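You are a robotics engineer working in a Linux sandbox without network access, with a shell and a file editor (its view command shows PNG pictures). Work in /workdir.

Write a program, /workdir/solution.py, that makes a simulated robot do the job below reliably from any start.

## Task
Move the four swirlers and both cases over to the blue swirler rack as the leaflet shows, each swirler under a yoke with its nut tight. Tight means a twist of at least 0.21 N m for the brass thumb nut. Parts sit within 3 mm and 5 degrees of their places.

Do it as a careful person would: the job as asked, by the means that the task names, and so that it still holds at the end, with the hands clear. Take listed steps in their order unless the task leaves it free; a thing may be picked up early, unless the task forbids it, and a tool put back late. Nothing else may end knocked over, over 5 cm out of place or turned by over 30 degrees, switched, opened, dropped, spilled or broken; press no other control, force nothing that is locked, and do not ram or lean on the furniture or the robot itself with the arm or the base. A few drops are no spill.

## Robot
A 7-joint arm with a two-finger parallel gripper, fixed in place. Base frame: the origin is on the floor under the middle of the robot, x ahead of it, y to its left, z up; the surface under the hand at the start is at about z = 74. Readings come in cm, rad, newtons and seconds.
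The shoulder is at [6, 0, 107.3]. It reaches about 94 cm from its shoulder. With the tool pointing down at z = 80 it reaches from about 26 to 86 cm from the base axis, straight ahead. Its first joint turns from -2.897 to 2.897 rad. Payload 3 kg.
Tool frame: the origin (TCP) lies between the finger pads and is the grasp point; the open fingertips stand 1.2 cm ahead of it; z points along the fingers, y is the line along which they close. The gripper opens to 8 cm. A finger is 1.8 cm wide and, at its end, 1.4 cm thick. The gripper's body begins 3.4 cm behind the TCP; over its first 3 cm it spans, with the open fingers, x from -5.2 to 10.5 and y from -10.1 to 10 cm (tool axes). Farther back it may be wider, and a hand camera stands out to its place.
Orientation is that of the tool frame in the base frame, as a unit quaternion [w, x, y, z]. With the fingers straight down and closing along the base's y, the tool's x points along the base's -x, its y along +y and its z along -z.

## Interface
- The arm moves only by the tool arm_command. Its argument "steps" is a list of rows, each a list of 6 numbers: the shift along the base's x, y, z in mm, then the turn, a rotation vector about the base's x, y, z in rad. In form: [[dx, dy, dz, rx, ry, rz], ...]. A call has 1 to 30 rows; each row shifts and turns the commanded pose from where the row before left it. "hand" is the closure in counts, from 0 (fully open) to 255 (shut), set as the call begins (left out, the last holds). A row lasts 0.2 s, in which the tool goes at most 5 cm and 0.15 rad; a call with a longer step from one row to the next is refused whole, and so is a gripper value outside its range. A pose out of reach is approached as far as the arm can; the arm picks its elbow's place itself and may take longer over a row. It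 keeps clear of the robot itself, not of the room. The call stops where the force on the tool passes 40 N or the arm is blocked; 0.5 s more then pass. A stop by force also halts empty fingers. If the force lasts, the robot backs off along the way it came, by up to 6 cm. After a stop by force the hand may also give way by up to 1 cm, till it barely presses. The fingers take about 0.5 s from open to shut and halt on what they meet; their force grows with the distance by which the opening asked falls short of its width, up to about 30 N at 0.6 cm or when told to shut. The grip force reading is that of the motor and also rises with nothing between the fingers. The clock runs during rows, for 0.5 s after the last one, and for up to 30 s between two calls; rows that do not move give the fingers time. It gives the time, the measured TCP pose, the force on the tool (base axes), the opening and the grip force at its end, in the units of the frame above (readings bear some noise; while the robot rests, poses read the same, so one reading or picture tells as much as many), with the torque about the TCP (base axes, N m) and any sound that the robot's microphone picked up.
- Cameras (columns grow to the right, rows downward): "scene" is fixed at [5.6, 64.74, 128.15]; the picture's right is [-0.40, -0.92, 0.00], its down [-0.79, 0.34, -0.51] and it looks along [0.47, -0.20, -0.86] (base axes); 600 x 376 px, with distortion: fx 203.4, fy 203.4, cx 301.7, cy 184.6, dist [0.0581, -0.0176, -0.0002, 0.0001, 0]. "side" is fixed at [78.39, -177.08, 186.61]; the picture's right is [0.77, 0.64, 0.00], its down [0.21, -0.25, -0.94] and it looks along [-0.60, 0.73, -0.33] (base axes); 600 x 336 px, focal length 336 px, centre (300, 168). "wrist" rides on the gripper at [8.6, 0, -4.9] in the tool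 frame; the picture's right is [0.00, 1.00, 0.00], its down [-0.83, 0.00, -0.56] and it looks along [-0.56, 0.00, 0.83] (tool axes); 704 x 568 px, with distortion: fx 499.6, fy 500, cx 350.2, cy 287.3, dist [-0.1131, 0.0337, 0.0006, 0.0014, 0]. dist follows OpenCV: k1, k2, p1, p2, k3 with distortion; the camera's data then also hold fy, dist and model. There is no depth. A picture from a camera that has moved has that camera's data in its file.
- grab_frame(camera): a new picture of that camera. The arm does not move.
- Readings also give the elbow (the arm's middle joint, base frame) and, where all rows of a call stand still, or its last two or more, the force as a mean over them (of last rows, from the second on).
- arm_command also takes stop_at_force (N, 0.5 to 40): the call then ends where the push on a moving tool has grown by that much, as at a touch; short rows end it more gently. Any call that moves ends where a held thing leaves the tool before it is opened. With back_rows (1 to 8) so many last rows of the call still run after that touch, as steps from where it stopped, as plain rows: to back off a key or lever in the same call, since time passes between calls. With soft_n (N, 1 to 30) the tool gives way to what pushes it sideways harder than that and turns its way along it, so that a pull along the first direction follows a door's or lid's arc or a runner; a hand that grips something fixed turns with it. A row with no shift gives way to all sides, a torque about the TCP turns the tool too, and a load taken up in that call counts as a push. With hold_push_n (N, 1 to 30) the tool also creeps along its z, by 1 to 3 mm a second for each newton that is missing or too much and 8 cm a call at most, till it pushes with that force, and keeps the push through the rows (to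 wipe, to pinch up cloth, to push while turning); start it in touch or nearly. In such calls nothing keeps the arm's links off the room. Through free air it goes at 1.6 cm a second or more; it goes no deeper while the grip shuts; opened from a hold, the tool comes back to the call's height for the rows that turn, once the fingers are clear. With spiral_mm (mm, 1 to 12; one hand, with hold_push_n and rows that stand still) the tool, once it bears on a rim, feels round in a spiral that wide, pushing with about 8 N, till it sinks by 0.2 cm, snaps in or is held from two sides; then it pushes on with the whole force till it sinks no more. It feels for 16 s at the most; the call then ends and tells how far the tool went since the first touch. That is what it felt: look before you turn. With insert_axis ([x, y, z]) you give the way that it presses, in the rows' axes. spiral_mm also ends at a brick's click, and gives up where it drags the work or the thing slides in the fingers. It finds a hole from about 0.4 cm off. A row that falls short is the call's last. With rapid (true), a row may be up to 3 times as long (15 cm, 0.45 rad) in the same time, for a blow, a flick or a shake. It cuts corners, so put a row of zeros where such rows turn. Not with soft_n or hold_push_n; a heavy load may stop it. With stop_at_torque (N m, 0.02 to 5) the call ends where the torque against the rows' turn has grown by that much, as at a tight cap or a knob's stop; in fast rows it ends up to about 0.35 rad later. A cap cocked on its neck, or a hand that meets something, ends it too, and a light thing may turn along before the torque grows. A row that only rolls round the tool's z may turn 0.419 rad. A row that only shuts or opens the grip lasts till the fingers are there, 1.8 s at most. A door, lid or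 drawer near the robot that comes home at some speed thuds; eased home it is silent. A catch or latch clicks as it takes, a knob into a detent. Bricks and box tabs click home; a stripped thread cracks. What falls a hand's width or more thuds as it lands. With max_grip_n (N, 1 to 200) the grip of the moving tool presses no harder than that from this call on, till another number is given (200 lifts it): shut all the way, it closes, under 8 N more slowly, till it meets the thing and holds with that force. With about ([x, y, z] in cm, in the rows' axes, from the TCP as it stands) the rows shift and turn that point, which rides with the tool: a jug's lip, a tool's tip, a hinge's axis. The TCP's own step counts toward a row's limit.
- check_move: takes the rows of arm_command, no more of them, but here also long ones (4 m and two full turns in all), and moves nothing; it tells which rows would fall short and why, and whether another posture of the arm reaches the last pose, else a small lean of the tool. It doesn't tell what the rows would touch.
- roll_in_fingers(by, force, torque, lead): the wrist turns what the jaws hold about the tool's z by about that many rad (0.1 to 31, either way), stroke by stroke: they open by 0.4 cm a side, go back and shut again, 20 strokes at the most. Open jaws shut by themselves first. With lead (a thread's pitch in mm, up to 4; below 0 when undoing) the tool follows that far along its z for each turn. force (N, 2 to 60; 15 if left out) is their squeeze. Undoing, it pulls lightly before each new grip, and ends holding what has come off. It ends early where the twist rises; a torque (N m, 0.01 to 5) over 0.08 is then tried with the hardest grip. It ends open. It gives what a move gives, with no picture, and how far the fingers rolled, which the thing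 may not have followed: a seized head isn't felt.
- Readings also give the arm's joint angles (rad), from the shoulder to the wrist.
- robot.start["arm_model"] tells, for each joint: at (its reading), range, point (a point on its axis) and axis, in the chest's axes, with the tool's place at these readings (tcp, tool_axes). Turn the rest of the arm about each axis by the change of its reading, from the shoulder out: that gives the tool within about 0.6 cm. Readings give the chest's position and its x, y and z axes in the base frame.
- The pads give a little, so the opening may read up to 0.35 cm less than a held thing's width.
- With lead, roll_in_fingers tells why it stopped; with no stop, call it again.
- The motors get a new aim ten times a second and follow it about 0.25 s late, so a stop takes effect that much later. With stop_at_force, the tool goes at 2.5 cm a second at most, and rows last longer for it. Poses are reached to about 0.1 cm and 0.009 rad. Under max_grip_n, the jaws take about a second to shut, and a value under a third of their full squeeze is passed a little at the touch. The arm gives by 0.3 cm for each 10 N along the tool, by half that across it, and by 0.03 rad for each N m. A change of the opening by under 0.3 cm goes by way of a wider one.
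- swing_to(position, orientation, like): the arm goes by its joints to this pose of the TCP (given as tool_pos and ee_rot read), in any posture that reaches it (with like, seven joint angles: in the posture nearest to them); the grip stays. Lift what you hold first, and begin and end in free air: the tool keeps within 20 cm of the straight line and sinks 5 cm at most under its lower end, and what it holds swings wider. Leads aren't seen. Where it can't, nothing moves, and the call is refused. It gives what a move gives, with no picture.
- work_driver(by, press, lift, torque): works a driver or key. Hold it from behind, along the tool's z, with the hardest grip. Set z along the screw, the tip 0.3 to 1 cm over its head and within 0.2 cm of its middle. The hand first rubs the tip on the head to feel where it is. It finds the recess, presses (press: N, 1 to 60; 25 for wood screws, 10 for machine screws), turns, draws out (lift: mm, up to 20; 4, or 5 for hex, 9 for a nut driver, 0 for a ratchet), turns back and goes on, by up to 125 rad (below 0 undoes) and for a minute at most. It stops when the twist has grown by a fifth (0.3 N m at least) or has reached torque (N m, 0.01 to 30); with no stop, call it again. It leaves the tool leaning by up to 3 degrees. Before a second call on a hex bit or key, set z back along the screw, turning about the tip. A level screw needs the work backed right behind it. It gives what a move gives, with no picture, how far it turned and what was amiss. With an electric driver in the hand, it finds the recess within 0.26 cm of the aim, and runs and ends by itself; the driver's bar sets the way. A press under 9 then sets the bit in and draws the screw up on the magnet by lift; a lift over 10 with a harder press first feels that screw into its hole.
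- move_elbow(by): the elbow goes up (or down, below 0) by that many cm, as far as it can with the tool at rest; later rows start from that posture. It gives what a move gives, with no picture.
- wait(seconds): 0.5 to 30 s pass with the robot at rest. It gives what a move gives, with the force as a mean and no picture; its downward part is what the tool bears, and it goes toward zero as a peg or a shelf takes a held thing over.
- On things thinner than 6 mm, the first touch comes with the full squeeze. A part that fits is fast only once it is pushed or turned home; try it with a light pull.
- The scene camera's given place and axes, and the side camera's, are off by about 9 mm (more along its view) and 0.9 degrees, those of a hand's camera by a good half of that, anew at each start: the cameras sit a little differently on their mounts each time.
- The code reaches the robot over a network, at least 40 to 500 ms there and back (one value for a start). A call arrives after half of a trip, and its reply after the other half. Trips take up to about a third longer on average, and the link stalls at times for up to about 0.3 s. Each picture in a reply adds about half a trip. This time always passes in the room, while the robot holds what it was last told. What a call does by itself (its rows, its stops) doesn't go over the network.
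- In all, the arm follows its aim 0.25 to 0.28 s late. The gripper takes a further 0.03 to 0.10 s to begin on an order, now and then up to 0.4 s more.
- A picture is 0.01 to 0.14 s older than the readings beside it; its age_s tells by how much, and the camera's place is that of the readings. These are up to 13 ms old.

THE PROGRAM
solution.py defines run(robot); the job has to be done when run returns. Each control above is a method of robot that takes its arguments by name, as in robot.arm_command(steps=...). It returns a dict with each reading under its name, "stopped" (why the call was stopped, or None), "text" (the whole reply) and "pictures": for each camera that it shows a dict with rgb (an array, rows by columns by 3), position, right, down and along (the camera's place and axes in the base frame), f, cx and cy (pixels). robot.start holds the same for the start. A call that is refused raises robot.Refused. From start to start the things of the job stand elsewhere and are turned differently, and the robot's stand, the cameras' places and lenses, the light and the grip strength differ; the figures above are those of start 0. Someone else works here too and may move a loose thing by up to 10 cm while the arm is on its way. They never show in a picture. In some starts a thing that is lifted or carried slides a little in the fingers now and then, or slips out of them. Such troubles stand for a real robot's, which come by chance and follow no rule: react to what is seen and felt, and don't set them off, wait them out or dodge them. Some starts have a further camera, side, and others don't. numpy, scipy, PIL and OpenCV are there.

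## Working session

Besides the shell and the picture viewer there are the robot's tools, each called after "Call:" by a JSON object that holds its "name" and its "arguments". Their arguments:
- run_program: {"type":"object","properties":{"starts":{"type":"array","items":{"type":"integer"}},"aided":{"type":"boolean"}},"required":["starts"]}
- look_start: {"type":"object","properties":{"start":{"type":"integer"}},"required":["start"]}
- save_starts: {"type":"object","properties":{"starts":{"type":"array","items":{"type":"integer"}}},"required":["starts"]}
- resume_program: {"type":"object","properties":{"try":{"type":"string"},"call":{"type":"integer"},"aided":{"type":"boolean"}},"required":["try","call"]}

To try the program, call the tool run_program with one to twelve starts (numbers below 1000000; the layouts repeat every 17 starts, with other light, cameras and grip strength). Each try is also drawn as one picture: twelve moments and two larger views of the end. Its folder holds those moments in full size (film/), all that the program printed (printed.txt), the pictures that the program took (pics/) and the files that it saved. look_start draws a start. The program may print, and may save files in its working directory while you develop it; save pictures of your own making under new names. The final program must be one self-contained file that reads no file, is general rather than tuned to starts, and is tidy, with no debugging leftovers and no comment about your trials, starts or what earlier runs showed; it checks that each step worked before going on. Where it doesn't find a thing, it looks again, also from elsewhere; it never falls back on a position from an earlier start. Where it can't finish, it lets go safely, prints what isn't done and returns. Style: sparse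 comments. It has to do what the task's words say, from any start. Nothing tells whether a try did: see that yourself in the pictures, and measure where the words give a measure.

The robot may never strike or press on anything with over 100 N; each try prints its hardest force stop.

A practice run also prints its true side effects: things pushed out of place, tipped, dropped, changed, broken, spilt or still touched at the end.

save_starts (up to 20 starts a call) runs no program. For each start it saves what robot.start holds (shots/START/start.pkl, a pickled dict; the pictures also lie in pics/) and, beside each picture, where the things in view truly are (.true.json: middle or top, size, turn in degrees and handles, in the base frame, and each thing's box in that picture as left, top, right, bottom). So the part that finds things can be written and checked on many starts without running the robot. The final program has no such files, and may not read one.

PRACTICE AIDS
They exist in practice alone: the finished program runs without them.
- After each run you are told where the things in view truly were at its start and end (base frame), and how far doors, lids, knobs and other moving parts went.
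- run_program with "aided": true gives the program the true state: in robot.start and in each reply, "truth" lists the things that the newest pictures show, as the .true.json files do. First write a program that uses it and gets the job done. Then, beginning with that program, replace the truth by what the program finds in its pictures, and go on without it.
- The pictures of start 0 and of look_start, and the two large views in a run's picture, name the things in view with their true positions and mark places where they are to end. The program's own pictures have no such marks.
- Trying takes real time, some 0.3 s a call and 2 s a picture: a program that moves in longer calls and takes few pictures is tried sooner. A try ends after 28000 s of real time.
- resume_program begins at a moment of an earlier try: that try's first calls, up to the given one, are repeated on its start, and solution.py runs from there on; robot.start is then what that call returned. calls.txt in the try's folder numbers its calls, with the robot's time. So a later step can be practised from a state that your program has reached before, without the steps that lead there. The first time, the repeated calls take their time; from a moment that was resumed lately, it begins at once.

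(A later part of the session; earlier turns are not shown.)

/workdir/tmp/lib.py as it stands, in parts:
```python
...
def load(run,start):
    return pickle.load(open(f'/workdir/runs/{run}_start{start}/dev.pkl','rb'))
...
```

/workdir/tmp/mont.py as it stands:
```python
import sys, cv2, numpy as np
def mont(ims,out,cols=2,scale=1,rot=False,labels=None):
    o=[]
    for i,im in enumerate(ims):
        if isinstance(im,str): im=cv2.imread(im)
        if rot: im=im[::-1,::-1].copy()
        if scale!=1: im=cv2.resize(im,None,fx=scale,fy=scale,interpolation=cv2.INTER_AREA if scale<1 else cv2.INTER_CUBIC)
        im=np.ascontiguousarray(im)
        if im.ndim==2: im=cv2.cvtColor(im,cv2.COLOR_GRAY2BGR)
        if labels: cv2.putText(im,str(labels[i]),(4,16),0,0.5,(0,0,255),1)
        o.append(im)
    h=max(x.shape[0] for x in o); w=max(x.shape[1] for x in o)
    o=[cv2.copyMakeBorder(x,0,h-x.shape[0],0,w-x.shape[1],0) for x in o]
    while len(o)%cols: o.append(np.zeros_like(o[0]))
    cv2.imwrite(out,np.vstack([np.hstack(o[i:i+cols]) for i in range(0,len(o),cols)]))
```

```bash
cd /workdir; cat src/d_scene.py; cat src/e_plan.py
```

```text
# ---------------------------------------------------------------- the scene

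FIELD = (58, 28)
SURE = 0.55
PAD = 0.3
# How freely a held part may have shifted and turned, in the tool's axes.
CLOSING = np.array([0.1, 0.08, 0.02, 0.01, 0.015, 0.08])
SLIDING = np.array([0.05, 0.04, 0.1, 0.01, 0.015, 0.08])
SWINGING = np.array([0.25, 0.05, 0.3, 0.03, 0.3, 0.15])


class Scene:
    """What is known of the table: the rack, the parts and what stands in the way."""

    def __init__(self, rack, shots):
        self.rack, self.frame = Body(RACK, rack), rack @ level(0, 2)
        self.parts, self.pots = [], []
        front = apply(rack, lattice(span(-25, 25, 1), span(-14, -8, 1), [0]))
        self.table = np.median(np.concatenate([sample(shot.rgb, shot.project(front))[in_view(shot, front, ())]
                                               for shot in shots]), axis=0)
        self.cells = apply(self.frame, lattice(*(span(-half, half, 1) for half in FIELD), [0]))
        self.bare = np.zeros(len(self.cells), bool)
        shifts = lattice(span(-4, 4, 0.2), span(-1, 1, 0.2), [0]) @ rack[:3, :3].T
        leaflet = search(shots[0], LEAFLET, [rack @ pose((0, 10.3, 4.1), (1.082, 0, 0))], shifts)[1]
        self.leaflet = Body(LEAFLET_ROOM, fit(shots, LEAFLET, leaflet, 0.3 * ON_TABLE, reach=0.5))
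        self.backdrop = Body(BACKDROP, rack)
        self.fixed = [self.rack, self.leaflet, self.backdrop, Body(PEDESTAL, np.eye(4))]

    @property
    def z(self):
        return self.frame[2, 3]

    def bodies(self, but=None):
        return [body for body in self.fixed + self.pots + self.parts if body is not but]

    def screens(self, part):
        """The bodies that may hide some of the part."""
        return self.fixed[:3] + [p for p in self.parts if p is not part and p.score and apart(p.T, part.T) < 14]

    def loose(self, kind):
        return [part for part in self.parts if part.kind == kind and part.score and not part.placed]

    def move_rack(self, T):
        for part in self.parts:
            if part.placed:
                part.T = T @ inv(self.rack.T) @ part.T
        self.rack.T = T

    def note(self, shot):
        """Takes in the rack's place and the bare table from a new picture."""
        shot.tints = shot.colours(self.table)
        self.bare |= sample(shot.tints["table"] * shot.free, shot.project(self.cells)) > 0.9
        rack, count = fit_rack(shot, self.rack.T, (0.6, 0.3, 0.12))
        if count >= 4:
            self.move_rack(rack)
        elif (rack := match_rack(shot, self.z, 0.2)) is not None:
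            self.move_rack(rack)
        shot.shows_rack = count >= 3 or rack is not None

    def rate(self, shot, part, T):
        return likeness(shot, shot.tints[part.kind], part.shape, T, self.screens(part))

    def track(self, shot, part):
        """Follows a part that lies near its last place; its score falls to 0 if it isn't there."""
        yaws = [0] if part.kind in ROUND and tilt_of(part.T) < 0.1 else span(-0.15, 0.15, 0.05)
        guess = search(shot, part.shape, [nudged(part.T, turn=yaw * UP) for yaw in yaws], square(1, 0.2))[1]
        fits = [fit([shot], part.shape, T, ON_TABLE, others=self.screens(part)) for T in (part.T, guess)]
        score, T = max(((self.rate(shot, part, T)[0], T) for T in fits), key=lambda rated: rated[0])
        part.T, part.score = (T, score) if score > 0.8 * SURE else (part.T, 0.0)

    def track_held(self, shot, part, spread):
        """Follows a part that may have slid or swung in the fingers."""
        pads = shot.tool @ level(z=PAD)

        def best(xs, zs, pitches, spread):
            yaws = span(-0.18, 0.18, 0.03) if part.kind == "yoke" else [0]
            poses = [pads @ pose(turn=turn) @ inv(pads) @ part.T for turn in lattice([0], pitches, yaws)]
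            guess = search(shot, part.shape, poses, lattice(xs, [0], zs) @ pads[:3, :3].T, 0.2)[1]
            fits = [fit([shot], part.shape, part.T, spread, pads, start=T) for T in (part.T, guess)]
            rated = [(self.rate(shot, part, T), T) for T in fits]
            return max((((score - 0.4) * seen, score, T) for (score, seen), T in rated), key=lambda found: found[0])

        found = best(span(-0.15, 0.15, 0.15), span(-0.15, 0.6, 0.15), [0], spread)
        if found[1] < 0.72 and spread is not CLOSING:
            other = best(span(-0.75, 0.75, 0.15), span(-0.6, 1.05, 0.15), span(-0.56, 0.56, 0.07), SWINGING)
            if other[0] > 1.2 * max(found[0], 0) and other[1] > found[1] + 0.05:
                found = other
        _, part.score, part.T = found

    def discover(self, shot, kind, fallen=False):
        """Adds the parts of a kind that the picture shows; the best of them take the place of lost ones."""
        shape = SHAPES[kind]
        board = apply(self.leaflet.T, lattice(span(-21, 21, 7), span(0, 30, 6), [0]))
        colour = shot.tints[kind] * shot.free * (1 - shot.outline(board))
        for _, spot in spots(shot, colour, shape, self.frame, FIELD):
            for turn in [(0, 0, 0)] + FALLS[kind] * fallen:
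                upright = not abs(np.sin(norm(turn))) > 0.1
                yaws = [0] if upright and kind in ROUND else np.arange(0, np.pi * (2 - upright), np.pi / 30)
                rest, shifts = resting(shape, turn), square(1.25, 0.25) if shape.high[2] < 2 else square(2.7, 0.3)
                cost, T = search(shot, shape, [level(*spot, yaw) @ rest for yaw in yaws], shifts)
                if cost < 0.7:
                    T = fit([shot], shape, T, ON_TABLE)
                    score, seen = likeness(shot, shot.tints[kind], shape, T, self.fixed[:3])
                    self.admit(Body(shape, T, kind, score * min(seen + 0.1, 1)))

    def admit(self, new):
        same = [part for part in self.parts if part.kind == new.kind]
        rivals = [part for part in self.parts if part.score and part.distance(apply(new.T, new.shape.inside), 0).min() < -0.2]
        if not rivals and len(same) == COUNTS[new.kind]:
            rivals = [min(same, key=lambda part: (part.placed, part.score, apart(part.T, new.T)))]
        if new.score > SURE and all(new.score > part.score and not part.placed for part in rivals):
            self.parts = [part for part in self.parts if part not in rivals] + [new]

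    def discover_pots(self, shot):
        for score, spot in spots(shot, shot.tints["pot"] * shot.free, POT_FOOT, self.frame, FIELD):
            around = sample(shot.tints["table"], shot.project(spot + rim(0, 0, 0, 0, 6.5, 0, 1)[0])).mean()
            if score > 0.6 and around > 0.45 and all(body.distance(spot[None] + UP) > 3 for body in self.bodies()):
                self.pots.append(Body(POT, pose(spot)))

    def clearings(self, part, shun=None):
        """Places on the bare table with room round them, the roomiest and handiest first."""
        bare = np.float32(self.bare).reshape(2 * FIELD[0] + 1, -1)
        cells = self.cells[cv2.blur(bare, (11, 11), borderType=cv2.BORDER_CONSTANT).ravel() > 0.85]
        room = np.min([body.distance(cells + 0.5 * UP, 12) for body in self.bodies(part)], axis=0)
        worth = (np.minimum(room, 9) - 0.2 * abs(norm(cells[:, :2] - SHOULDER[:2], axis=1) - 55)
                 - 0.05 * norm(cells - part.middle, axis=1))
        if shun:
            worth += np.minimum(norm(cells - shun.middle, axis=1), 28)
        found = []
        for cell in cells[np.argsort(-worth)]:
            if len(found) < 6 and all(norm(cell - other) > 5 for other in found):
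                found.append(cell)
        return found


# ---------------------------------------------------------------- planning

def shell(xs, ys, zs, step):
    points = lattice(*(span(*ends, step) for ends in (xs, ys, zs)))
    return points[((points == points.min(0)) | (points == points.max(0))).any(1)]


HAND = np.r_[lattice(span(-2, 2, 0.6), span(-10.1, 10.1, 0.6), [-3.4]),
             shell((-2.2, 2.2), (-10.3, 10.3), (-12.6, -4.2), 1.3),
             shell((-5.3, -3), (-1.3, 1.3), (-8.4, -4.1), 0.9),
             shell((2, 9), (-1, 1), (-10.5, -7), 1.2),
             shell((4, 9), (-3, 3), (-15, -11), 2),
             apply(pose(CAMERA, (0, -0.594, 0)), shell((-1.3, 1.3), (-1.7, 1.7), (-4.6, 0.2), 0.7))]
LEANS = span(-0.9, 0.9, 0.1)


def fingers(opening):
    return np.r_[finger(opening, -1), finger(opening, 1)]


def wrist(tools):
    """The wrist's centre, and the centres of balls of 6 cm radius that cover the arm's last links."""
    at, along = tools[:, :3, 3], tools[:, :3, 2]
    top = at - 20.7 * along
    axis = unit(np.cross(along, SHOULDER - top))
    centre = top + 8.8 * np.cross(axis, along)
    return centre, np.stack([at - 13 * along, top + 2 * along, top - 4 * along, centre, centre + 7 * axis], 1)


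def spare_reach(tools):
    stretch = norm(wrist(np.array(tools))[0] - SHOULDER, axis=1)
    return np.minimum(71.2 - stretch, stretch - 22)


def gaps(points, bodies):
    flat = points.reshape(-1, 3)
    middle, radius = flat.mean(0), norm(flat - flat.mean(0), axis=1).max()
    near = [body for body in bodies if body.distance(middle[None], 0) < radius + 3]
    return np.min([body.distance(points, 3).min(1) for body in near] + [np.full(len(points), 3.0)], axis=0)


def room(scene, tools, opening, held=None, but=None):
    """For each tool pose, the gap round the fingers and the points that they hold, and that round the hand."""
    tools, bodies = np.array(tools), scene.bodies(but)
    tips = fingers(opening) if held is None else np.r_[fingers(opening), held]
    tips, hand = (points @ tools[:, :3, :3].transpose(0, 2, 1) + tools[:, None, :3, 3] for points in (tips, HAND))
    balls = wrist(tools)[1]
    links = np.min([body.distance(balls, 9).min(1) for body in scene.fixed[1:3] + scene.pots], axis=0) - 6
    return gaps(tips, bodies), np.min([gaps(hand, bodies), hand[..., 2].min(1) - scene.z, links], axis=0)


def strain(scene, tool, opening, rise, but=None):
    """How awkward it is to come down by rise to this pose; inf where it can't be done."""
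    tools = [nudged(tool, z * UP) for z in span(0, rise, 2)]
    reach, roll = spare_reach(tools).min(), to_polar(tool)[3]
    if reach < 0 or not -1.9 < roll < 3.5:
        return np.inf
    tips, hand = np.min(room(scene, tools, opening, but=but), axis=1)
    if tips < 0.15 or hand < 0.35:
        return np.inf
    return 0.1 * abs(roll) + 2.5 * max(1.4 - hand, 0) ** 2 + 2 * max(0.35 - tips, 0) + 0.3 * max(1.5 - reach, 0)


def holds(part):
    """Where a part may be held: cost, the point between the pads, the hand's yaw and the width there."""
    if part.kind in ROUND:
        height, width = (4.9, 2.6) if part.kind == "swirler" else (1.1, 2.8)
        return [(0, (0, 0, height), yaw, width) for yaw in np.arange(24) * np.pi / 12]
    if part.kind == "yoke":
        ways = [(0.4 * abs(yaw), (0, 0, 1.1), yaw, 3.8) for yaw in (0, -0.3, 0.3, -0.55, 0.55)]
        ways += [(cost, (side * x, 0, 1.1), 0, width)
                 for cost, x, width in ((0.5, 3.05, 1.26), (0.9, POST_Y, 2)) for side in (-1, 1)]
    else:
        height = 3.3 if tilt_of(part.T) < 0.8 else 1.9
        ways = [(0.25 * abs(x), (x, 0, height), 0, 4.4) for x in (0, -1.5, 1.5)] + [(0.8, (0, 0, height), QUARTER, 7)]
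    return [(cost, point, yaw + flip, width) for cost, point, yaw, width in ways for flip in (0, np.pi)]


class Grip:
    """A way to take a part: the tool's pose on it, and the part's pose in the closed fingers."""

    def __init__(self, part, cost, tool, squared, width):
        self.cost, self.width, self.opening = cost, width, min(width + 1.3, 8)
        self.tool, self.held = inv(part.T) @ tool, inv(squared) @ part.T


def grips(part):
    found, foot = [], part.points[:, 2].min()
    for cost, point, yaw, width in holds(part):
        closing = (part.T @ level(yaw=yaw))[:3, 1]
        if abs(closing[2]) > 0.25 + 0.35 * (tilt_of(part.T) < 0.8):
            continue
        frame = level(*apply(part.T, point), np.arctan2(-closing[0], closing[1])) @ pose(turn=(np.arcsin(closing[2]), 0, 0))
        tips = fingers(width + 1.3)
        for lean in LEANS:
            hand = pose(turn=(0, lean, 0)) @ DOWN @ level(z=-PAD)
            for side in (0, -0.07, 0.07, -0.14, 0.14):
                tool = frame @ pose(turn=(side, 0, 0)) @ hand
                lift = max(foot + 0.2 - apply(tool, tips)[:, 2].min(), 0)
                if lift < (0.45 if part.kind == "yoke" else 0.75):
                    found.append(Grip(part, cost + 1.5 * abs(lean) + 5 * abs(side),
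                                      nudged(tool, lift * UP), nudged(frame @ hand, lift * UP), width))
    return sorted(found, key=lambda grip: grip.cost)


def path(A, B):
    length = norm(B[:3, 3] - A[:3, 3]) + 12 * norm((to_polar(B) - to_polar(A))[3:])
    return length, between(A, B, span(0, 1, 1.5 / max(length, 1.5)))


def passable(scene, A, B, opening, held=None, but=None, margin=1.1, arriving=False):
    """Whether the straight way is clear; it may be tight where it begins and, when arriving, where it ends."""
    length, tools = path(A, B)
    if spare_reach(tools).min() < -0.1:
        return False
    first, last = np.min(room(scene, [A, B], opening, held, but), axis=0)
    slack = np.linspace(0, 0.08 * length, len(tools)) - 0.2
    need = np.minimum(np.minimum(first + slack, margin), max(last, 0.3) + slack[::-1] if arriving else np.inf)
    return all((np.min(room(scene, tools[i::4], opening, held, but), axis=0) > need[i::4]).all()
               for i in (2, 0, 1, 3) if i < len(tools))


def waypoints(scene, A, B, held):
    """Poses round both ends of a move and, for a carried part, round the rack."""
    def shifted(T, shifts):
        return [nudged(T, shift) for shift in shifts @ scene.rack.T[:3, :3].T if shift.any()]

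    found, into = [], inv(scene.rack.T)
    for T in (A, B):
        x, y, _ = (into @ T)[:3, 3]
        found += shifted(T, lattice(np.sign(x) * span(0, 12 * (y > 10), 6), np.unique([0, -4, min(-4 - y, 0)]), (0, 3, 7, 13, 20)))
    if held is not None:
        points = apply(into @ B, held)
        side = np.sign((into @ A)[0, 3])
        x, y = side * (RACK.high[0] + 1.5 - (side * points[:, 0]).min()), RACK.low[1] - 1.5 - points[:, 1].max()
        heights = np.r_[np.array([1.3, 3, 5.2]) - points[:, 2].min(), 0, 1.2]
        found += shifted(B, lattice((0, x), (0, y), heights)) + shifted(A, lattice((-7, 0, 7), (-7, 7), [0]))
    return found


def route(scene, A, B, opening, held=None, but=None):
    """The poses to pass on a clear way from A to B, or None. Parts are carried low and beside the work."""
    poses = [A, B] + waypoints(scene, A, B, held)
    spots = np.array([apply(inv(scene.rack.T) @ T, np.zeros(3) if held is None else held.mean(0)) for T in poses])
    lengths = norm(spots[:, None] - spots, axis=2)
    if held is not None:
        x, y, z = np.linspace(spots[:, None], spots, 25).T
        lengths *= np.mean(1 + 0.2 * z + 6 * ((abs(x) < RACK.high[0] + 2) & (y > RACK.low[1] - 2)), axis=2)
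    clearance = np.min(room(scene, poses, opening, held, but), axis=0)
    for margin in (1.1, 0.4):
        usable = np.r_[True, True, clearance[2:] > margin]
        costs, clear = (lengths + 5) * np.outer(usable, usable), set()
        for _ in range(250):
            onward, way = dijkstra(costs, indices=1, return_predecessors=True)[1], [0]
            if onward[0] < 0:
                break
            while way[-1] != 1:
                way.append(onward[way[-1]])
            for i, j in zip(way, way[1:]):
                if (i, j) not in clear and not passable(scene, poses[i], poses[j], opening, held, but, margin, j == 1):
                    costs[i, j] = costs[j, i] = 0
                    break
                clear.add((i, j))
            else:
                return [poses[i] for i in way[1:]]
    return None


def lookout(scene, part, tool, opening):
    """A pose over the tool's, from which the hand camera has the part in view, or None."""
    def worth(T):
        x, y, z = apply(inv(T), part.middle) - CAMERA
        centred = abs(np.arctan2(-x, z) - 0.55) + abs(np.arctan2(y, z))
        return min(np.min(room(scene, [T], opening)), 2) - 2 * max(centred - 0.2, 0) - 0.08 * apart(T, tool)

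    rise = max(scene.z + 9.5 - tool[2, 3], 4)
    shifts = lattice((0, -3, 3, -6, 6), (0, -3, -6), (rise, rise / 2)) @ scene.frame[:3, :3].T
    views = sorted((nudged(tool, shift) for shift in shifts), key=worth, reverse=True)
    return next((T for T in views if passable(scene, tool, T, opening)), None)


def best_end(scene, part, grip, ends):
    """(strain, pose) for the easiest of the poses in which the part might be left."""
    best, opening = (np.inf, None), grip.width + 0.8
    for roll, end in sorted(((abs(to_polar(T @ inv(grip.held))[3]), T) for T in ends), key=lambda pair: pair[0]):
        tool = end @ inv(grip.held)
        if 0.1 * roll < best[0] and tool[2, 2] < -0.55 and apply(tool, fingers(opening))[:, 2].min() > scene.z + 0.05:
            best = min(best, (strain(scene, tool, opening, 3, part), end), key=lambda pair: pair[0])
    return best


def turns_of(kind, T):
    count = 16 if kind in ROUND else 2
    return [T @ level(yaw=2 * np.pi * i / count) for i in range(count)]


def stopovers(part, places):
    """Poses on the bare table from which the part is easier to take than it is now."""
    turns = FALLS[part.kind][:-1] if tilt_of(part.T) > 2.4 else [(0, 0, 0)]
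    for place in places:
        ahead = level(*place, bearing(place))
        if tilt_of(part.T) > 2.4:
            yield [ahead @ level(yaw=yaw) @ resting(part.shape, np.multiply(turn, side))
                   for turn in turns for side in (-1, 1) for yaw in np.arange(8) * np.pi / 4]
        else:
            yield [T for yaw in (0, -0.4, 0.4) for T in turns_of(part.kind, ahead @ level(yaw=yaw))]


def clear_above(part, tool):
    """How far the tool must rise for its fingertips to be over the part."""
    return part.points[:, 2].max() + 2.1 - tool[2, 3]


def above(part, tool):
    return nudged(tool, clear_above(part, tool) * UP)


def plans(scene, part, goals, places):
    """(cost, grip, end) for the best ways to bring the part to one of the goal poses, or else to a stopover."""
    found, detours = [], []
    for grip in grips(part):
        if len(found) >= 3 and grip.cost > min(plan[0] for plan in found):
            break
        tool = part.T @ grip.tool
        cost = grip.cost + strain(scene, tool, grip.opening, clear_above(part, tool))
        if cost < np.inf:
            more, end = best_end(scene, part, grip, goals * (grip.width > 2.2))
            if more < np.inf:
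                found.append((cost + more, grip, end))
            else:
                detours.append((cost + 2, grip))
    for cost, grip in sorted(detours, key=lambda pair: pair[0]):
        wanted = sum(plan[0] < cost + 0.5 for plan in found) < 3
        for ends in stopovers(part, places) if wanted else ():
            more, end = best_end(scene, part, grip, ends)
            if more < np.inf:
                found.append((cost + more, grip, end))
                break
    return sorted(found, key=lambda plan: plan[0])


def presses(scene, part):
    """(cost, pose) for putting one tip of the open fingers on top of a part, the easiest first."""
    top, found = np.array([*part.middle[:2], part.points[:, 2].max()]), []
    if part.kind == "yoke":
        top += min((1.9 * side * part.T[:3, 0] for side in (-1, 1)), key=lambda way: way @ (top - SHOULDER))
    for yaw, lean, tip, side in lattice(np.arange(24) * np.pi / 12, span(-0.7, 0.7, 0.1), (-1, 1), (0, 0.08)):
        edge = level(-np.clip(6 * lean, -0.9, 0.9), 4.7 * tip, 1.2)
        tool = level(*top, yaw) @ pose(turn=(side * tip, 0, 0)) @ pose(turn=(0, lean, 0)) @ DOWN @ inv(edge)
        found.append((1.5 * abs(lean) + 5 * side + strain(scene, tool, 8, 1.5, part), tool))
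    return sorted((press for press in found if press[0] < np.inf), key=lambda press: press[0])


def way_out(scene, part, tool):
    """The shift over the table that gives a pressed part the most room, or None."""
    def worth(shift):
        there = np.array([[*(part.middle + shift)[:2], scene.z + 3]])
        return (sum(min(body.distance(there, 20)[0], 12) for body in (scene.rack, scene.backdrop))
                + min(2, *(body.distance(part.points + shift, 3).min() for body in scene.bodies(part)))
                - 0.25 * max(norm(there - SHOULDER), 65))

    shifts = [shift for length in (2, 4) for shift in rim(0, 0, 0, 0, length, 0, 2)[0]
              if scene.bare[norm(scene.cells - part.middle - shift, axis=1) < 4.5].mean() > 0.6 and worth(shift) > worth(0) + 1]
    return next((shift for shift in sorted(shifts, key=worth, reverse=True)
                 if passable(scene, tool, nudged(tool, shift), 8, apply(inv(tool), part.points), part, 0.35)), None)
```

```bash
cd /workdir; cat src/f_job.py; cat tmp/dev.py; cat tmp/ed.py; cat tmp/v.sh; cat tmp/odd.sh; cat tmp/show.py
```

```text
# ---------------------------------------------------------------- the job

# How far each part travels from first meeting its seat until it is home.
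DEPTHS = {"swirler": 1.0, "yoke": 3.2, "nut": STUD_Z - THREAD_Z, "pin case": 1.0, "target case": 1.0}
# Views of the rack: x of the point looked at, yaw, lean, distance. Views of the table: x, y, lean.
RACK_VIEWS = ((6, 0, -0.25, 21), (4, 0.8, 0, 22), (-2, 0.5, 0.45, 24), (2, -0.3, 0.45, 24), (-4, -0.8, 0.1, 22),
              (-6, 0, -0.25, 21))
TABLE_VIEWS = ((-35, 3, 0), (-33, -9, 0.3), (0, -10, 0.3), (29, -9, 0.3), (33, 3, 0))
TIGHT, TWIST = 0.21, 0.32


def facing(point, yaw, lean, distance):
    """The tool pose from which the hand camera looks at a point."""
    T = tool_pose((0, 0, 0), yaw, (0, lean))
    return nudged(T, point - apply(T, CAMERA + distance * np.array([-0.5, 0, 0.866])))


class Job:
    def __init__(self, robot):
        self.robot, self.arm = robot, Arm(robot)
        self.mount, self.scene = np.eye(4), None
        self.part = self.grip = self.held = None

    @property
    def ahead(self):
        return yaw_of(self.scene.rack.T) + QUARTER

    def look(self):
        picture = self.robot.grab_frame(camera="wrist")["pictures"]["wrist"]
        shot = Shot(picture, self.mount, self.arm.tool, self.arm.opening)
        if self.scene:
            self.scene.note(shot)
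        return shot

    def check(self, stopped):
        """Raises Trouble if a move was cut short or the held part is gone."""
        if self.part and self.arm.opening < 0.6:
            part, self.part = self.part, None
            part.T, part.score = self.arm.tool @ self.held, 0.0
            part.T[2, 3] -= part.points[:, 2].min() - self.scene.z
            raise Trouble(f"the {part.kind} slipped out of the fingers")
        if stopped:
            raise Trouble(stopped)

    def way_to(self, goal, opening=None):
        if not self.part:
            return route(self.scene, self.arm.aim, goal, opening)
        lifted, load = nudged(self.arm.aim, 1.3 * UP), apply(self.held, self.part.shape.creases[::2, 0])
        way = route(self.scene, lifted, goal, self.arm.opening, load, self.part)
        return way and [lifted] + way

    def go(self, goal, opening=None):
        way = self.way_to(goal, opening)
        if way is None:
            raise Trouble("there is no clear way for the arm")
        self.check(self.arm.move(*way, speed=16 if self.part else 22, **({"hand": closure(opening)} if opening else {})))

    def visit(self, views):
        """Pictures from those of the views that can be reached."""
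        for view in views:
            while spare_reach([view])[0] < 0.5 and to_polar(view)[0] > 50:
                view = from_polar(*to_polar(view) - np.eye(6)[0])
            clear = spare_reach([view])[0] > 0 and np.min(room(self.scene, [view], 8)) > 1.5
            if clear and self.way_to(view, 8):
                self.go(view, 8)
                yield self.look()

    # ------------------------------------------------------------ finding things

    def find_rack(self):
        guesses = [guess for picture in self.robot.start["pictures"].values() for guess in rack_guesses(Shot(picture))]
        stands = [(np.clip(norm(place[:2] - SHOULDER[:2]) - 7, 32, 52), bearing(place))
                  for _, place in sorted(guesses, key=lambda guess: -guess[0])[:2]]
        for radius, around in stands + [(38, around) for around in (0, 0.4, 0.8, 1.2, 1.6, -0.4, -0.8, -1.2, -1.6)]:
            self.check(self.arm.move(from_polar(radius, around, TABLE_Z + 28, 0, 0, 0), arc=True, hand=0))
            shots = [self.look()]
            rack = match_rack(shots[0], TABLE_Z, 0.6)
            if rack is not None:
                break
        else:
            raise Trouble("the rack was not found")
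        for x, yaw, lean, distance in RACK_VIEWS:
            self.check(self.arm.move(facing(apply(rack, (x, 0, 2.75)), yaw_of(rack) + QUARTER + yaw, lean, distance)))
            shots.append(self.look())
        self.mount, rack = calibrate(shots, rack)
        self.scene = Scene(rack, shots)

    def table_views(self, yaw=0.0):
        return [tool_pose(apply(self.scene.frame, (x + 15 * yaw, y - 2, 29)), self.ahead + yaw, (0, lean))
                for x, y, lean in TABLE_VIEWS]

    def survey(self):
        shots = list(self.visit(self.table_views()))
        for shot, kind in itertools.product(shots, COUNTS):
            self.scene.discover(shot, kind)
        for shot in shots:
            self.scene.discover_pots(shot)

    def seek(self, kind):
        """Looks for missing parts of a kind: where they last were, then all over the table."""
        def missing():
            return COUNTS[kind] - sum(part.kind == kind and part.score > 0 for part in self.scene.parts)

        lost = [part.middle for part in self.scene.parts if part.kind == kind and not part.score]
        views = [facing(at, bearing(at) + yaw, 0.25, 30) for at in lost for yaw in (0, 0.8, -0.8)]
        views += self.table_views() + self.table_views(0.5)[::-1] + self.table_views(-0.5)
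        for shot in self.visit(views) if missing() else ():
            self.scene.discover(shot, kind, fallen=True)
            dev("seek", kind, missing())
            if not missing():
                break

    def spot(self, part):
        """Looks at a part; tells whether it still lies where it did."""
        before, shot = part.points, self.look()
        self.scene.track(shot, part)
        moved = norm(part.points - before, axis=1).max()
        dev("spot", part.score, moved, part=part)
        if part.score and moved < 0.6:
            return True
        return False

    # ------------------------------------------------------------ handling parts

    def approach(self, part, tool, opening):
        """Brings the fingers to just over a part; tool is their goal in the part's frame."""
        view = lookout(self.scene, part, above(part, part.T @ tool), opening)
        for stand in [None] if view is None else [view, None]:
            self.go(above(part, part.T @ tool) if stand is None else stand, opening)
            if not self.spot(part):
                raise Trouble(f"the {part.kind} is not where it was")

    def take(self, part, grip):
        self.approach(part, grip.tool, grip.opening)
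        top = self.arm.aim
        stopped = self.arm.creep(part.T @ grip.tool, 0.3, stop_at_force=6)
        if not stopped:
            self.arm.grip(0)
        dev("closed", self.arm.opening, self.arm.reading["gripper_force"], self.arm.reading["contact_force"])
        if stopped or abs(self.arm.opening - grip.width + 0.1) > 0.35:
            self.arm.grip(grip.opening)
            self.arm.move(top)
            raise Trouble(f"the fingers missed the {part.kind}")
        self.part, self.grip = part, grip
        self.held = nudged(grip.held, apply(inv(self.arm.tool), self.arm.aim[:3, 3]) * [1, 0, 1])
        self.gauge(CLOSING)

    def gauge(self, spread):
        """Measures how the held part sits in the fingers; returns how far it has moved in them."""
        shot, part = self.look(), self.part
        part.T = shot.tool @ self.held
        before = part.points
        self.scene.track_held(shot, part, spread)
        self.held = inv(shot.tool) @ part.T
        dev("gauge", part.score, norm(part.points - before, axis=1).max(), part=part)
        return norm(part.points - before, axis=1).max()

    def put(self, base, place, depth):
        """Lowers the held part to its place in the frame of the body base, and lets go of it."""
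        def over(height):
            return nudged(base.T @ place @ inv(self.held), height * UP)

        def height():
            return self.arm.tool[2, 3] - over(0)[2, 3]

        self.go(over(max(depth + 0.9, 1.3)))
        for _ in range(3):
            for _ in range(3):
                if self.gauge(SLIDING) < 0.3:
                    break
                self.check(self.arm.move(over(depth + 0.9), speed=6))
            self.check(self.arm.creep(over(depth + 0.3), 0.12))
            self.arm.creep(over(-0.35), 0.15, stop_at_force=5)
            dev("lowered", height(), (self.arm.tool - over(0))[:2, 3], self.arm.reading["contact_force"])
            for options in ({}, {"spiral_mm": 3}, {"spiral_mm": 4})[int(height() > depth - 0.1):]:
                self.check(None)
                if height() > 0.25 and depth:
                    self.arm.press(**options)
                    dev("felt", options, height(), (self.arm.tool - over(0))[:2, 3], self.arm.reading["contact_force"])
            self.check(None)
            if height() < 0.25 or not depth:
                return self.release()
            self.check(self.arm.creep(nudged(self.arm.tool, (depth + 0.9 - height()) * UP), 0.4))
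        raise Trouble(f"the {self.part.kind} would not go home")

    def release(self):
        part, self.part = self.part, None
        part.T = self.arm.tool @ self.held
        self.arm.creep(self.arm.tool)
        self.arm.grip(self.grip.width + 0.8)
        self.check(self.arm.creep(above(part, self.arm.aim), 0.5))

    def draw_out(self, part):
        """Slides a part out of a corner under one fingertip; tells whether there was a way to try it."""
        for _, tool in presses(self.scene, part)[:20]:
            shift = way_out(self.scene, part, tool)
            if shift is not None and self.arm.reaches(tool) and self.way_to(nudged(tool, UP), 8):
                break
        else:
            return False
        dev("draw", _, to_polar(tool), shift)
        tool = inv(part.T) @ tool
        self.approach(part, tool, 8)
        if self.arm.creep(nudged(part.T @ tool, -0.5 * UP), 0.1, stop_at_force=3):
            dev("pressed", (self.arm.tool - part.T @ tool)[:3, 3], self.arm.reading["contact_force"])
            self.arm.press()
            self.arm.creep(nudged(self.arm.aim, shift), 0.3, hold_push_n=5, insert_axis=[0, 0, -1])
            dev("drawn", self.arm.reading["contact_force"], self.arm.reading["stopped"])
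            part.T = nudged(part.T, shift)
        self.check(self.arm.creep(nudged(self.arm.aim, 1.3 * UP), 0.4))
        self.spot(part)
        return True

    def make_room(self, part):
        """Moves the nearest of the other loose parts away from a part."""
        others = [other for kind in COUNTS for other in self.scene.loose(kind) if 0 < apart(other.T, part.T) < 22]
        for other in sorted(others, key=lambda other: apart(other.T, part.T)):
            cost, grip, end = self.plan(other, [], part)
            if cost < np.inf:
                self.take(other, grip)
                return self.put(Body(None, end), np.eye(4), 0)
        raise Trouble(f"the {part.kind} is out of the hand's reach")

    def plan(self, part, goals, shun=None):
        for cost, grip, end in plans(self.scene, part, goals, self.scene.clearings(part, shun))[:8]:
            tool = part.T @ grip.tool
            if self.arm.reaches(tool, end @ inv(grip.held)) and self.way_to(above(part, tool), grip.opening):
                return cost, grip, end
        return np.inf, None, None

    def choose(self, goals):
        """The part that is easiest to move next, with the cost, grip and end of the move."""
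        best = None
        parts = [part for kind in goals for part in self.scene.loose(kind)]
        for part in sorted(parts, key=lambda part: norm(part.middle - SHOULDER)):
            plan = (part, *self.plan(part, turns_of(part.kind, self.scene.rack.T @ goals[part.kind])))
            best = min(best or plan, plan, key=lambda plan: plan[1])
            if best[1] < 1:
                break
        if best is None:
            raise Trouble(f"no further {' or '.join(goals)} was found")
        dev("plan", best[1], best[2] and to_polar(best[0].T @ best[2].tool), best[2] and best[2].width, part=best[0])
        return best

    def confirm(self, part, place):
        """Looks whether a part is in its place on the rack."""
        at = apply(self.scene.rack.T @ place, part.shape.middle)
        for shot in self.visit(facing(at, self.ahead + yaw, 0, 17) for yaw in (0, 0.5, -0.5)):
            home = self.scene.rack.T @ place
            part.T = fit([shot], part.shape, home, 0.2 * ON_TABLE, others=self.scene.screens(part), reach=0.2)
            part.score = self.scene.rate(shot, part, part.T)[0]
            dev("confirm", part.score, apart(part.T, home), part=part)
            if part.score > 0.4 and apart(part.T, home) < 0.3:
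                part.placed = True
                return
        part.score = 0.0
        raise Trouble(f"the {part.kind} is not seen in its place")

    def bring(self, goals):
        """Brings one part to the place on the rack that goals gives for its kind."""
        trouble = None
        for _ in range(10):
            try:
                for kind in goals:
                    self.seek(kind)
                part, cost, grip, end = self.choose(goals)
                if cost > 3.2 and part.kind != "swirler" and self.draw_out(part):
                    continue
                if grip is None:
                    self.make_room(part)
                    continue
                place = inv(self.scene.rack.T) @ end
                self.take(part, grip)
                if apart(place, goals[part.kind]) > 0.1:
                    self.put(Body(None, end), np.eye(4), 0)
                    continue
                self.put(self.scene.rack, place, DEPTHS[part.kind])
                self.confirm(part, goals[part.kind])
                return part
            except Trouble as error:
                trouble = error
                dev("TROUBLE", str(error))
                if self.part:
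                    self.put_aside()
        raise trouble or Trouble("a part could not be got hold of")

    def put_aside(self):
        """Sets down what the fingers hold on a free spot of the table."""
        self.held = self.grip.held
        for ends in stopovers(self.part, self.scene.clearings(self.part)):
            cost, end = best_end(self.scene, self.part, self.grip, ends)
            if cost < np.inf and self.way_to(nudged(end @ inv(self.held), 4 * UP)):
                self.go(nudged(end @ inv(self.held), 4 * UP))
                self.arm.creep(end @ inv(self.held), 0.3, stop_at_force=12)
                return self.release()
        raise Trouble(f"there is no room to put the {self.part.kind} down")

    def tighten(self, nut, x):
        """Runs a nut down its stud, stroke by stroke, and twists it tight."""
        def at(swing, z=7.0):
            return tool_pose(apply(self.scene.rack.T, (x, POST_Y, z)), self.ahead + swing)

        arm = self.arm
        swing = next((s for s in (1.2, 1.0, 0.8) if room(self.scene, [at(s), at(-s)], 3.6)[1].min() > 1), 0.6)
        self.go(at(swing, 10), 3.8)
        rest = arm.reading["moment"][2]
        self.check(arm.creep(at(swing), 0.35, stop_at_force=6))
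        for stroke in range(int(30 / swing)):
            turn = between(at(swing), at(-swing), span(0, 1, 0.2 / swing))
            stopped = arm.follow(turn, hand=255, stop_at_torque=0.12)
            dev("stroke", stroke, arm.opening, arm.reading["moment"][2], arm.reading["contact_force"], stopped and stopped[:50])
            if abs(arm.opening - 2.7) > 0.35:
                raise Trouble("the nut is not between the fingers")
            if stopped:
                arm.grip(3.6)
                arm.move(at(0.5))
                arm.grip(0)
                stopped = arm.creep(at(-0.5), stop_at_torque=TWIST)
                twist = arm.reading["moment"][2] - rest
                dev("twist", twist, to_polar(arm.tool)[3] - to_polar(at(0.5))[3], stopped and stopped[:50])
                if stopped or twist > TIGHT + 0.04:
                    break
            arm.follow([arm.aim] + between(arm.aim, at(swing), span(0, 1, 0.2 / swing)[1:]), hand=closure(3.6))
        else:
            raise Trouble("a nut did not come tight")
        arm.grip(3.8)
        nut.T = self.scene.rack.T @ level(x, POST_Y, YOKE_Z)
        self.check(arm.creep(nudged(arm.aim, 3 * UP), 0.6))


def run(robot):
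    job = Job(robot)
    job.find_rack()
    job.survey()
    for x in SEATS:
        job.bring({"swirler": level(x, 0, PLATE_Z)})
    for x in SEATS:
        job.bring({"yoke": level(x, 0, POST_Z, QUARTER)})
    for x in SEATS:
        job.tighten(job.bring({"nut": level(x, POST_Y, THREAD_Z)}), x)
    pockets = {kind: level(x, 0, PLATE_Z, QUARTER) for kind, x in POCKETS.items()}
    while pockets:
        del pockets[job.bring(pockets).kind]
    list(job.visit([facing(job.scene.rack.middle, job.ahead, 0, 35)]))


# ---- development harness
import pickle, traceback, time
class _Dev: pics=[]; events=[]; calls=[]; truth=None; t=0; job=None; lines=[]
_KIND={'small swirler':'swirler','neck yoke':'yoke','brass thumb nut':'nut','pin case':'pin case','target case':'target case'}
def _fmt(a):
    if isinstance(a,(float,np.floating)): return f'{a:.2f}'
    if isinstance(a,(list,tuple,np.ndarray)): return '['+' '.join(_fmt(x) for x in a)+']'
    return str(a)
def dev(*args,part=None):
    line=f'{_Dev.t:.0f}s c{len(_Dev.calls)} p{len(_Dev.pics)-1} '+' '.join(_fmt(a) for a in args)
    if part is not None:
        line+=f' | {part.kind} {_fmt(apply(inv(_Dev.job.scene.rack.T),part.middle))} tilt {np.degrees(tilt_of(part.T)):.0f}'
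        tr=[t for t in _Dev.truth or () if _KIND.get(t['name'])==part.kind and 'centre' in t]
        if tr and args[0]!='plan':
            t=min(tr,key=lambda t:norm(t['centre']-part.middle)); line+=f" err {_fmt(part.middle-t['centre'])} truetilt {t.get('tilt')}"
            if part.kind not in ROUND: line+=f" dyaw {np.degrees(wrap(yaw_of(part.T)-np.radians(t['yaw']+90),np.pi)):.1f}"
        _Dev.events.append((args[0],len(_Dev.pics)-1,part.kind,part.T.copy()))
    _Dev.lines.append(line)
class _Robot:
    def __init__(s,r): s.r=r; s.start=r.start; s.Refused=r.Refused
    def __getattr__(s,n):
        def call(**k):
            out=getattr(s.r,n)(**k); j=_Dev.job
            _Dev.calls.append((n,k,{a:b for a,b in out.items() if a not in('pictures','truth')})); _Dev.t=out.get('t',_Dev.t)
            if n=='grab_frame':
                _Dev.truth=out.get('truth'); p=dict(out['pictures'][k['camera']]); p['png']=cv2.imencode('.png',p.pop('rgb'))[1]
                _Dev.pics.append(dict(pic=p,truth=_Dev.truth,tool=j.arm.tool,opening=j.arm.opening,mount=j.mount,rack=j.scene and j.scene.rack.T,call=len(_Dev.calls),
                    state=j.scene and dict(table=j.scene.table,frame=j.scene.frame,leaflet=j.scene.leaflet.T,bare=np.packbits(j.scene.bare),pots=[b.T for b in j.scene.pots],aim=j.arm.aim,held=j.held,parts=[(b.kind,b.T.copy(),b.score,b.placed,b is j.part) for b in j.scene.parts])))
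            elif n!='check_move':
                extra=[l for l in out['text'].splitlines() if 'sound' in l.lower() or 'heard' in l.lower()]
                st=out.get('stopped')
                if st and 'as much as was asked' not in st and 'amount asked' not in st: extra.append(st)
                if extra: dev('NOTE',*extra)
            return out
        return call
_run,_init=run,Job.__init__
def _hook(s,r): _init(s,r); _Dev.job=s
Job.__init__=_hook
def run(robot):
    try: _run(_Robot(robot))
    except Exception: dev('CRASH',traceback.format_exc()); print(traceback.format_exc()[-300:])
    finally:
        open('dev.txt','w').write('\n'.join(_Dev.lines)+'\n')
        pickle.dump(dict(pics=_Dev.pics,events=_Dev.events,calls=_Dev.calls),open('dev.pkl','wb'))
def sub(p,a,b):
    p='/workdir/src/'+p; s=open(p).read(); assert s.count(a)==1,(p,a,s.count(a)); open(p,'w').write(s.replace(a,b))
def cut(p,a,b,new):
    p='/workdir/src/'+p; s=open(p).read(); i=s.index(a); j=s.index(b,i+1) if b else len(s); open(p,'w').write(s[:i]+new+s[j:])
#!/bin/bash
# view dev.txt compactly: v.sh run start [from] [to]
cut -c1-200 /workdir/runs/$1_start$2/dev.txt | grep -v ' stroke ' | sed 's/ truetilt 0//; s/ tilt 0//; s/; the commanded pose.*//; s/stopped in row/row/' | sed -n "${3:-1},${4:-400}p"
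#!/bin/bash
# unusual events of a run
for d in /workdir/runs/$1_start*; do s=${d##*start}; echo "== $s"; /workdir/tmp/v.sh $1 $s 1 2000 | grep -E "${2:-TROUBLE|NOTE|draw|pressed|twist|CRASH|gauge 0.[0-5]|gauge [0-9.]+ (0.[2-9]|[1-9])}" | grep -v 'sank and bears' | awk '{k=$4 $5 $6 $7; if(k!=p)print; p=k}' | cut -c1-150 | head -${3:-16}; done
exec(open('/workdir/tmp/lib.py').read())
# show.py scale run:start:p,p,p ...
k=float(sys.argv[1]); ims=[]
for a in sys.argv[2:]:
    run,st,ps=a.split(':'); D=load(run,st)
    for p in ps.split(','):
        im=cv2.resize(bgr(pic(D['pics'][int(p)])),None,fx=k,fy=k,interpolation=cv2.INTER_AREA); im=(255*(im/255.)**0.75).astype(np.uint8)
        cv2.putText(im,f'{st}:{p}',(4,16),0,0.5,(0,255,255),1); ims.append(im)
n=min(len(ims),int(1750//ims[0].shape[1])); ims+=[ims[0]*0]*(-len(ims)%n)
cv2.imwrite('/workdir/tmp/o.png',np.vstack([np.hstack(ims[i:i+n]) for i in range(0,len(ims),n)]))
```

```bash
cd /workdir; cat tmp/lib.py; ls runs | tr '\n' ' '; python3 tmp/show.py 0.6 015:0:33,34,35,36 015:6:29,30,31,32; tmp/odd.sh 015 'TROUBLE|CRASH' 5
```

```text
import sys,glob,pickle
sys.path.insert(0,'/workdir/tmp')
from mont import mont
for _f in sorted(glob.glob('/workdir/src/[a-z]_*.py')): exec(compile(open(_f).read(),_f,'exec'))
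np.set_printoptions(precision=3,suppress=True,linewidth=170)
def bgr(shot): return np.ascontiguousarray(shot.rgb[...,::-1]).astype(np.uint8)
KIND={'small swirler':'swirler','neck yoke':'yoke','brass thumb nut':'nut','pin case':'pin case','target case':'target case'}
def true_parts(truth):
    out=[]
    for t in truth or ():
        if t['name'] in KIND and 'centre' in t:
            c=t['centre']; out.append((KIND[t['name']],level(c[0],c[1],t['foot_top_z'][0],np.radians(t['yaw']+90)),t))
    return out
def shot_of(l): return Shot(l['pic'],l['mount'],l['tool'],l['opening'])
def draw(shot,items,centre=None,size=None,k=None,out=360,others=(),gain=1):
    if centre is None: centre=apply(items[0][1],items[0][0].middle)
    if k is None: k=out/(size or 1.25*norm(items[0][0].high-items[0][0].low))/pixels_per_cm(shot,pose(centre))
    c=shot.project(centre); M=np.array([[k,0,out/2-k*c[0]],[0,k,out/2-k*c[1]]])
    im=cv2.warpAffine(bgr(shot),M,(out,out),flags=cv2.INTER_CUBIC); im=(255*(im/255.)**gain).astype(np.uint8)
    for shape,T in items:
        P,t=edges_in(shot,shape,T); s=in_view(shot,P,others)
        if s.sum()<1: continue
        uv,n=shot.across(P[s],t[s]); w=max(0.06*pixels_per_cm(shot,T),1.3); o,su=shot.find_edges(uv,n,w)
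        for p,ok in zip(uv,(su>0)&(abs(o)<w)): cv2.circle(im,tuple(((p*k+M[:,2])*8).round().astype(int)),8,(0,255,0) if ok else (255,0,255),-1,cv2.LINE_AA,3)
    return im
MOUNT16=pose((-0.038,0.283,-0.744),(0.0041,0.0007,0.0009)); RACK16=level(54.824,9.849,74.01,-1.5699)
def old_shot(run,n):
    d=pickle.load(open(f'/workdir/runs/{run}_start16/{n}.pkl','rb')); r=d['last']; w,x,y,z=r['ee_rot']
    return Shot(d['pictures']['wrist'],MOUNT16,pose(r['tool_pos'],Rotation.from_quat([x,y,z,w]).as_rotvec()),r['opening']),d.get('truth')
def layout_logs():
    out={}
    for f in sorted(glob.glob('/workdir/runs/01[02]_*/log.pkl')): out[int(f.split('start')[1].split('/')[0])%17]=f
    return dict(sorted(out.items()))
def true_scene(f):
    L=pickle.load(open(f,'rb')); S=[shot_of(l) for l in L]; sc=Scene(L[0]['rack'],S[:7])
    for s in S: sc.note(s)
    for k,T,_ in true_parts([t for l in L for t in l['truth']]):
        if all(apart(T,p.T)>1 for p in sc.parts): T[2,3]=sc.z; sc.parts.append(Body(SHAPES[k],T,k,1))
    for s in S[7:]: sc.discover_pots(s)
    return sc
def dev(*a,**k): pass
def load(run,start):
    return pickle.load(open(f'/workdir/runs/{run}_start{start}/dev.pkl','rb'))
def scene_of(l):
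    st=l['state']; sc=Scene.__new__(Scene); sc.rack=Body(RACK,l['rack']); sc.frame=st['frame']; sc.table=st['table']
    sc.cells=apply(sc.frame, lattice(*(span(-half, half, 1) for half in FIELD), [0])); sc.bare=np.unpackbits(st['bare'])[:len(sc.cells)]>0
    sc.leaflet=Body(LEAFLET_ROOM,st['leaflet']); sc.pots=[Body(POT,T) for T in st['pots']]
    sc.fixed=[sc.rack,sc.leaflet,Body(BACKDROP,sc.frame@level(0,-2)),Body(PEDESTAL,np.eye(4))]; sc.backdrop=sc.fixed[2]; sc.parts=[]; sc.held=None
    for k,T,s,p,h in st['parts']:
        b=Body(SHAPES[k],T.copy(),k,s); b.placed=p; sc.parts.append(b)
        if h: sc.held=b
    return sc
def pic(l):
    p=dict(l['pic']); p['rgb']=cv2.imdecode(p['png'],1); s=Shot(p,l['mount'],l['tool'],l['opening'])
    if l['state']: s.tints=s.colours(l['state']['table'])
    return s
002_start12 003_start16 005_start16 006_start16 007_start16 008_start16 009_start16 010_start0 010_start1 010_start11 010_start13 010_start14 010_start17 010_start2 010_start3 010_start31 010_start4 010_start6 010_start7 011_start0 012_start10 012_start12 012_start15 012_start33 012_start36 012_start37 012_start40 012_start41 012_start45 012_start5 012_start8 012_start9 013_start1 013_start11 013_start16 013_start2 014_start1 014_start11 014_start16 014_start2 015_start0 015_start1 015_start11 015_start2 015_start3 015_start4 015_start6 015_start7 016_start1 == 0
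176s c108 p34 TROUBLE the yoke slipped out of the fingers
316s c190 p61 TROUBLE the yoke is not where it was
383s c231 p81 TROUBLE no further yoke was found
391s c236 p83 TROUBLE the yoke is not where it was
458s c277 p103 TROUBLE no further yoke was found
== 1
218s c109 p34 TROUBLE the yoke slipped out of the fingers
471s c209 p60 TROUBLE the yoke would not go home
484s c217 p61 TROUBLE the yoke is not where it was
497s c226 p64 TROUBLE the yoke slipped out of the fingers
== 11
130s c81 p27 TROUBLE the swirler is not where it was
== 2
242s c143 p44 TROUBLE the yoke slipped out of the fingers
1048s c567 p83 TROUBLE the target case slipped out of the fingers
== 3
311s c164 p49 TROUBLE the yoke slipped out of the fingers
== 4
363s c189 p53 TROUBLE the yoke would not go home
== 6
154s c88 p29 TROUBLE the swirler slipped out of the fingers
174s c96 p33 TROUBLE the swirler is out of the hand's reach
174s c96 p33 CRASH Traceback (most recent call last):
== 7
50s c27 p12 TROUBLE the swirler is not where it was
842s c456 p72 TROUBLE the nut is not where it was
```

View /workdir/tmp/o.png

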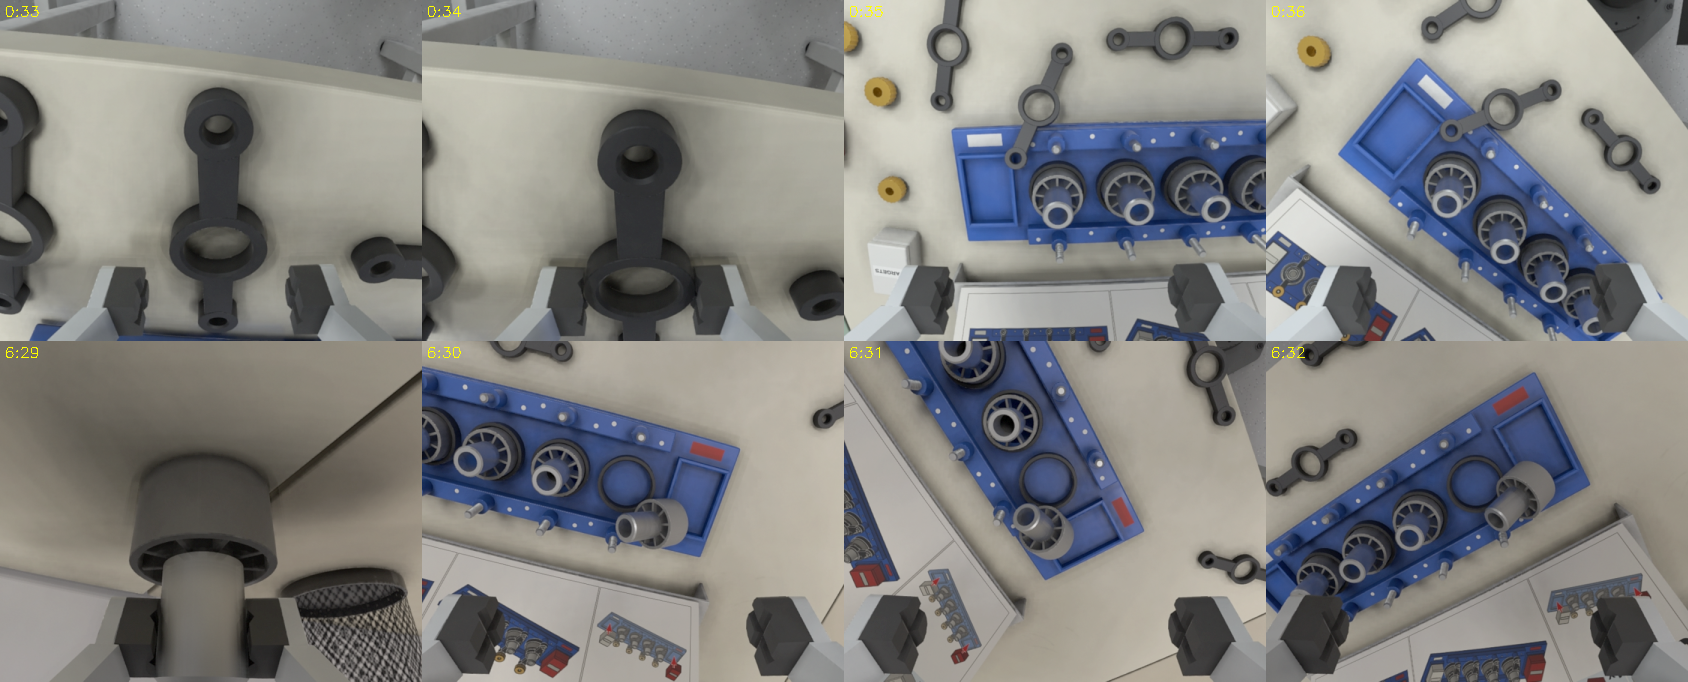

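```bash
cd /workdir; grep -h twist runs/015_start*/dev.txt | cut -c1-160 | head -5; for s in 1 2 3 4 7 11; do grep -B3 twist runs/015_start$s/dev.txt | grep stroke | awk '{printf "%s ", $5}'; echo; done; grep -h NOTE runs/015_start*/dev.txt | cut -d' ' -f5- | sed 's/[0-9.]\+/N/g' | cut -c1-200 | sort | uniq -c | sort -rn | head -20; python3 - <<'E'
exec(open('/workdir/tmp/lib.py').read())
D=load('015',6); print([t for t in D['pics'][30]['truth'] if t.get('tilt')])
print(D['calls'][40][2].keys())
E
```

```text
714s c333 p75 twist -0.03 -0.58 stopped in row 13: the torque grew by the amount a
898s c422 p80 twist -0.06 -0.48 stopped in row 11: the torque grew by the amount a
1085s c511 p85 twist -0.02 -0.60 stopped in row 13: the torque grew by the amount a
1278s c602 p90 twist -0.15 -0.30 stopped in row 7: the torque grew by the amount as
446s c262 p58 twist 0.01 -0.38 stopped in row 9: the torque grew by the amount as
29 30 31 29 30 31 29 30 31 29 30 31 
29 30 31 29 30 31 29 30 31 29 30 31 
29 30 31 29 30 31 29 30 31 29 30 31 
29 30 31 29 30 31 29 30 31 29 30 31 
29 30 31 29 30 31 29 30 31 29 30 31 
29 30 31 29 30 31 29 30 31 29 30 31 
     25 stopped in row N: it sank and bears again, or is held from two sides; the commanded pose is now the measured one
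      5 stopped in row N: the held thing left the tool; the commanded pose is now the measured one
[{'name': 'small swirler', 'centre': [35.0, 53.1, 79.4], 'size': [4.8, 4.8, 6.2], 'yaw': 71.0, 'tilt': 46, 'foot_top_z': [74.8, 84.0]}]
dict_keys(['stopped', 'text', 't', 'tool_pos', 'ee_rot', 'contact_force', 'moment', 'opening', 'gripper_force', 'joint angles', 'elbow', "joints allow a turn about the tool's z of", 'chest position', 'chest axes'])
```

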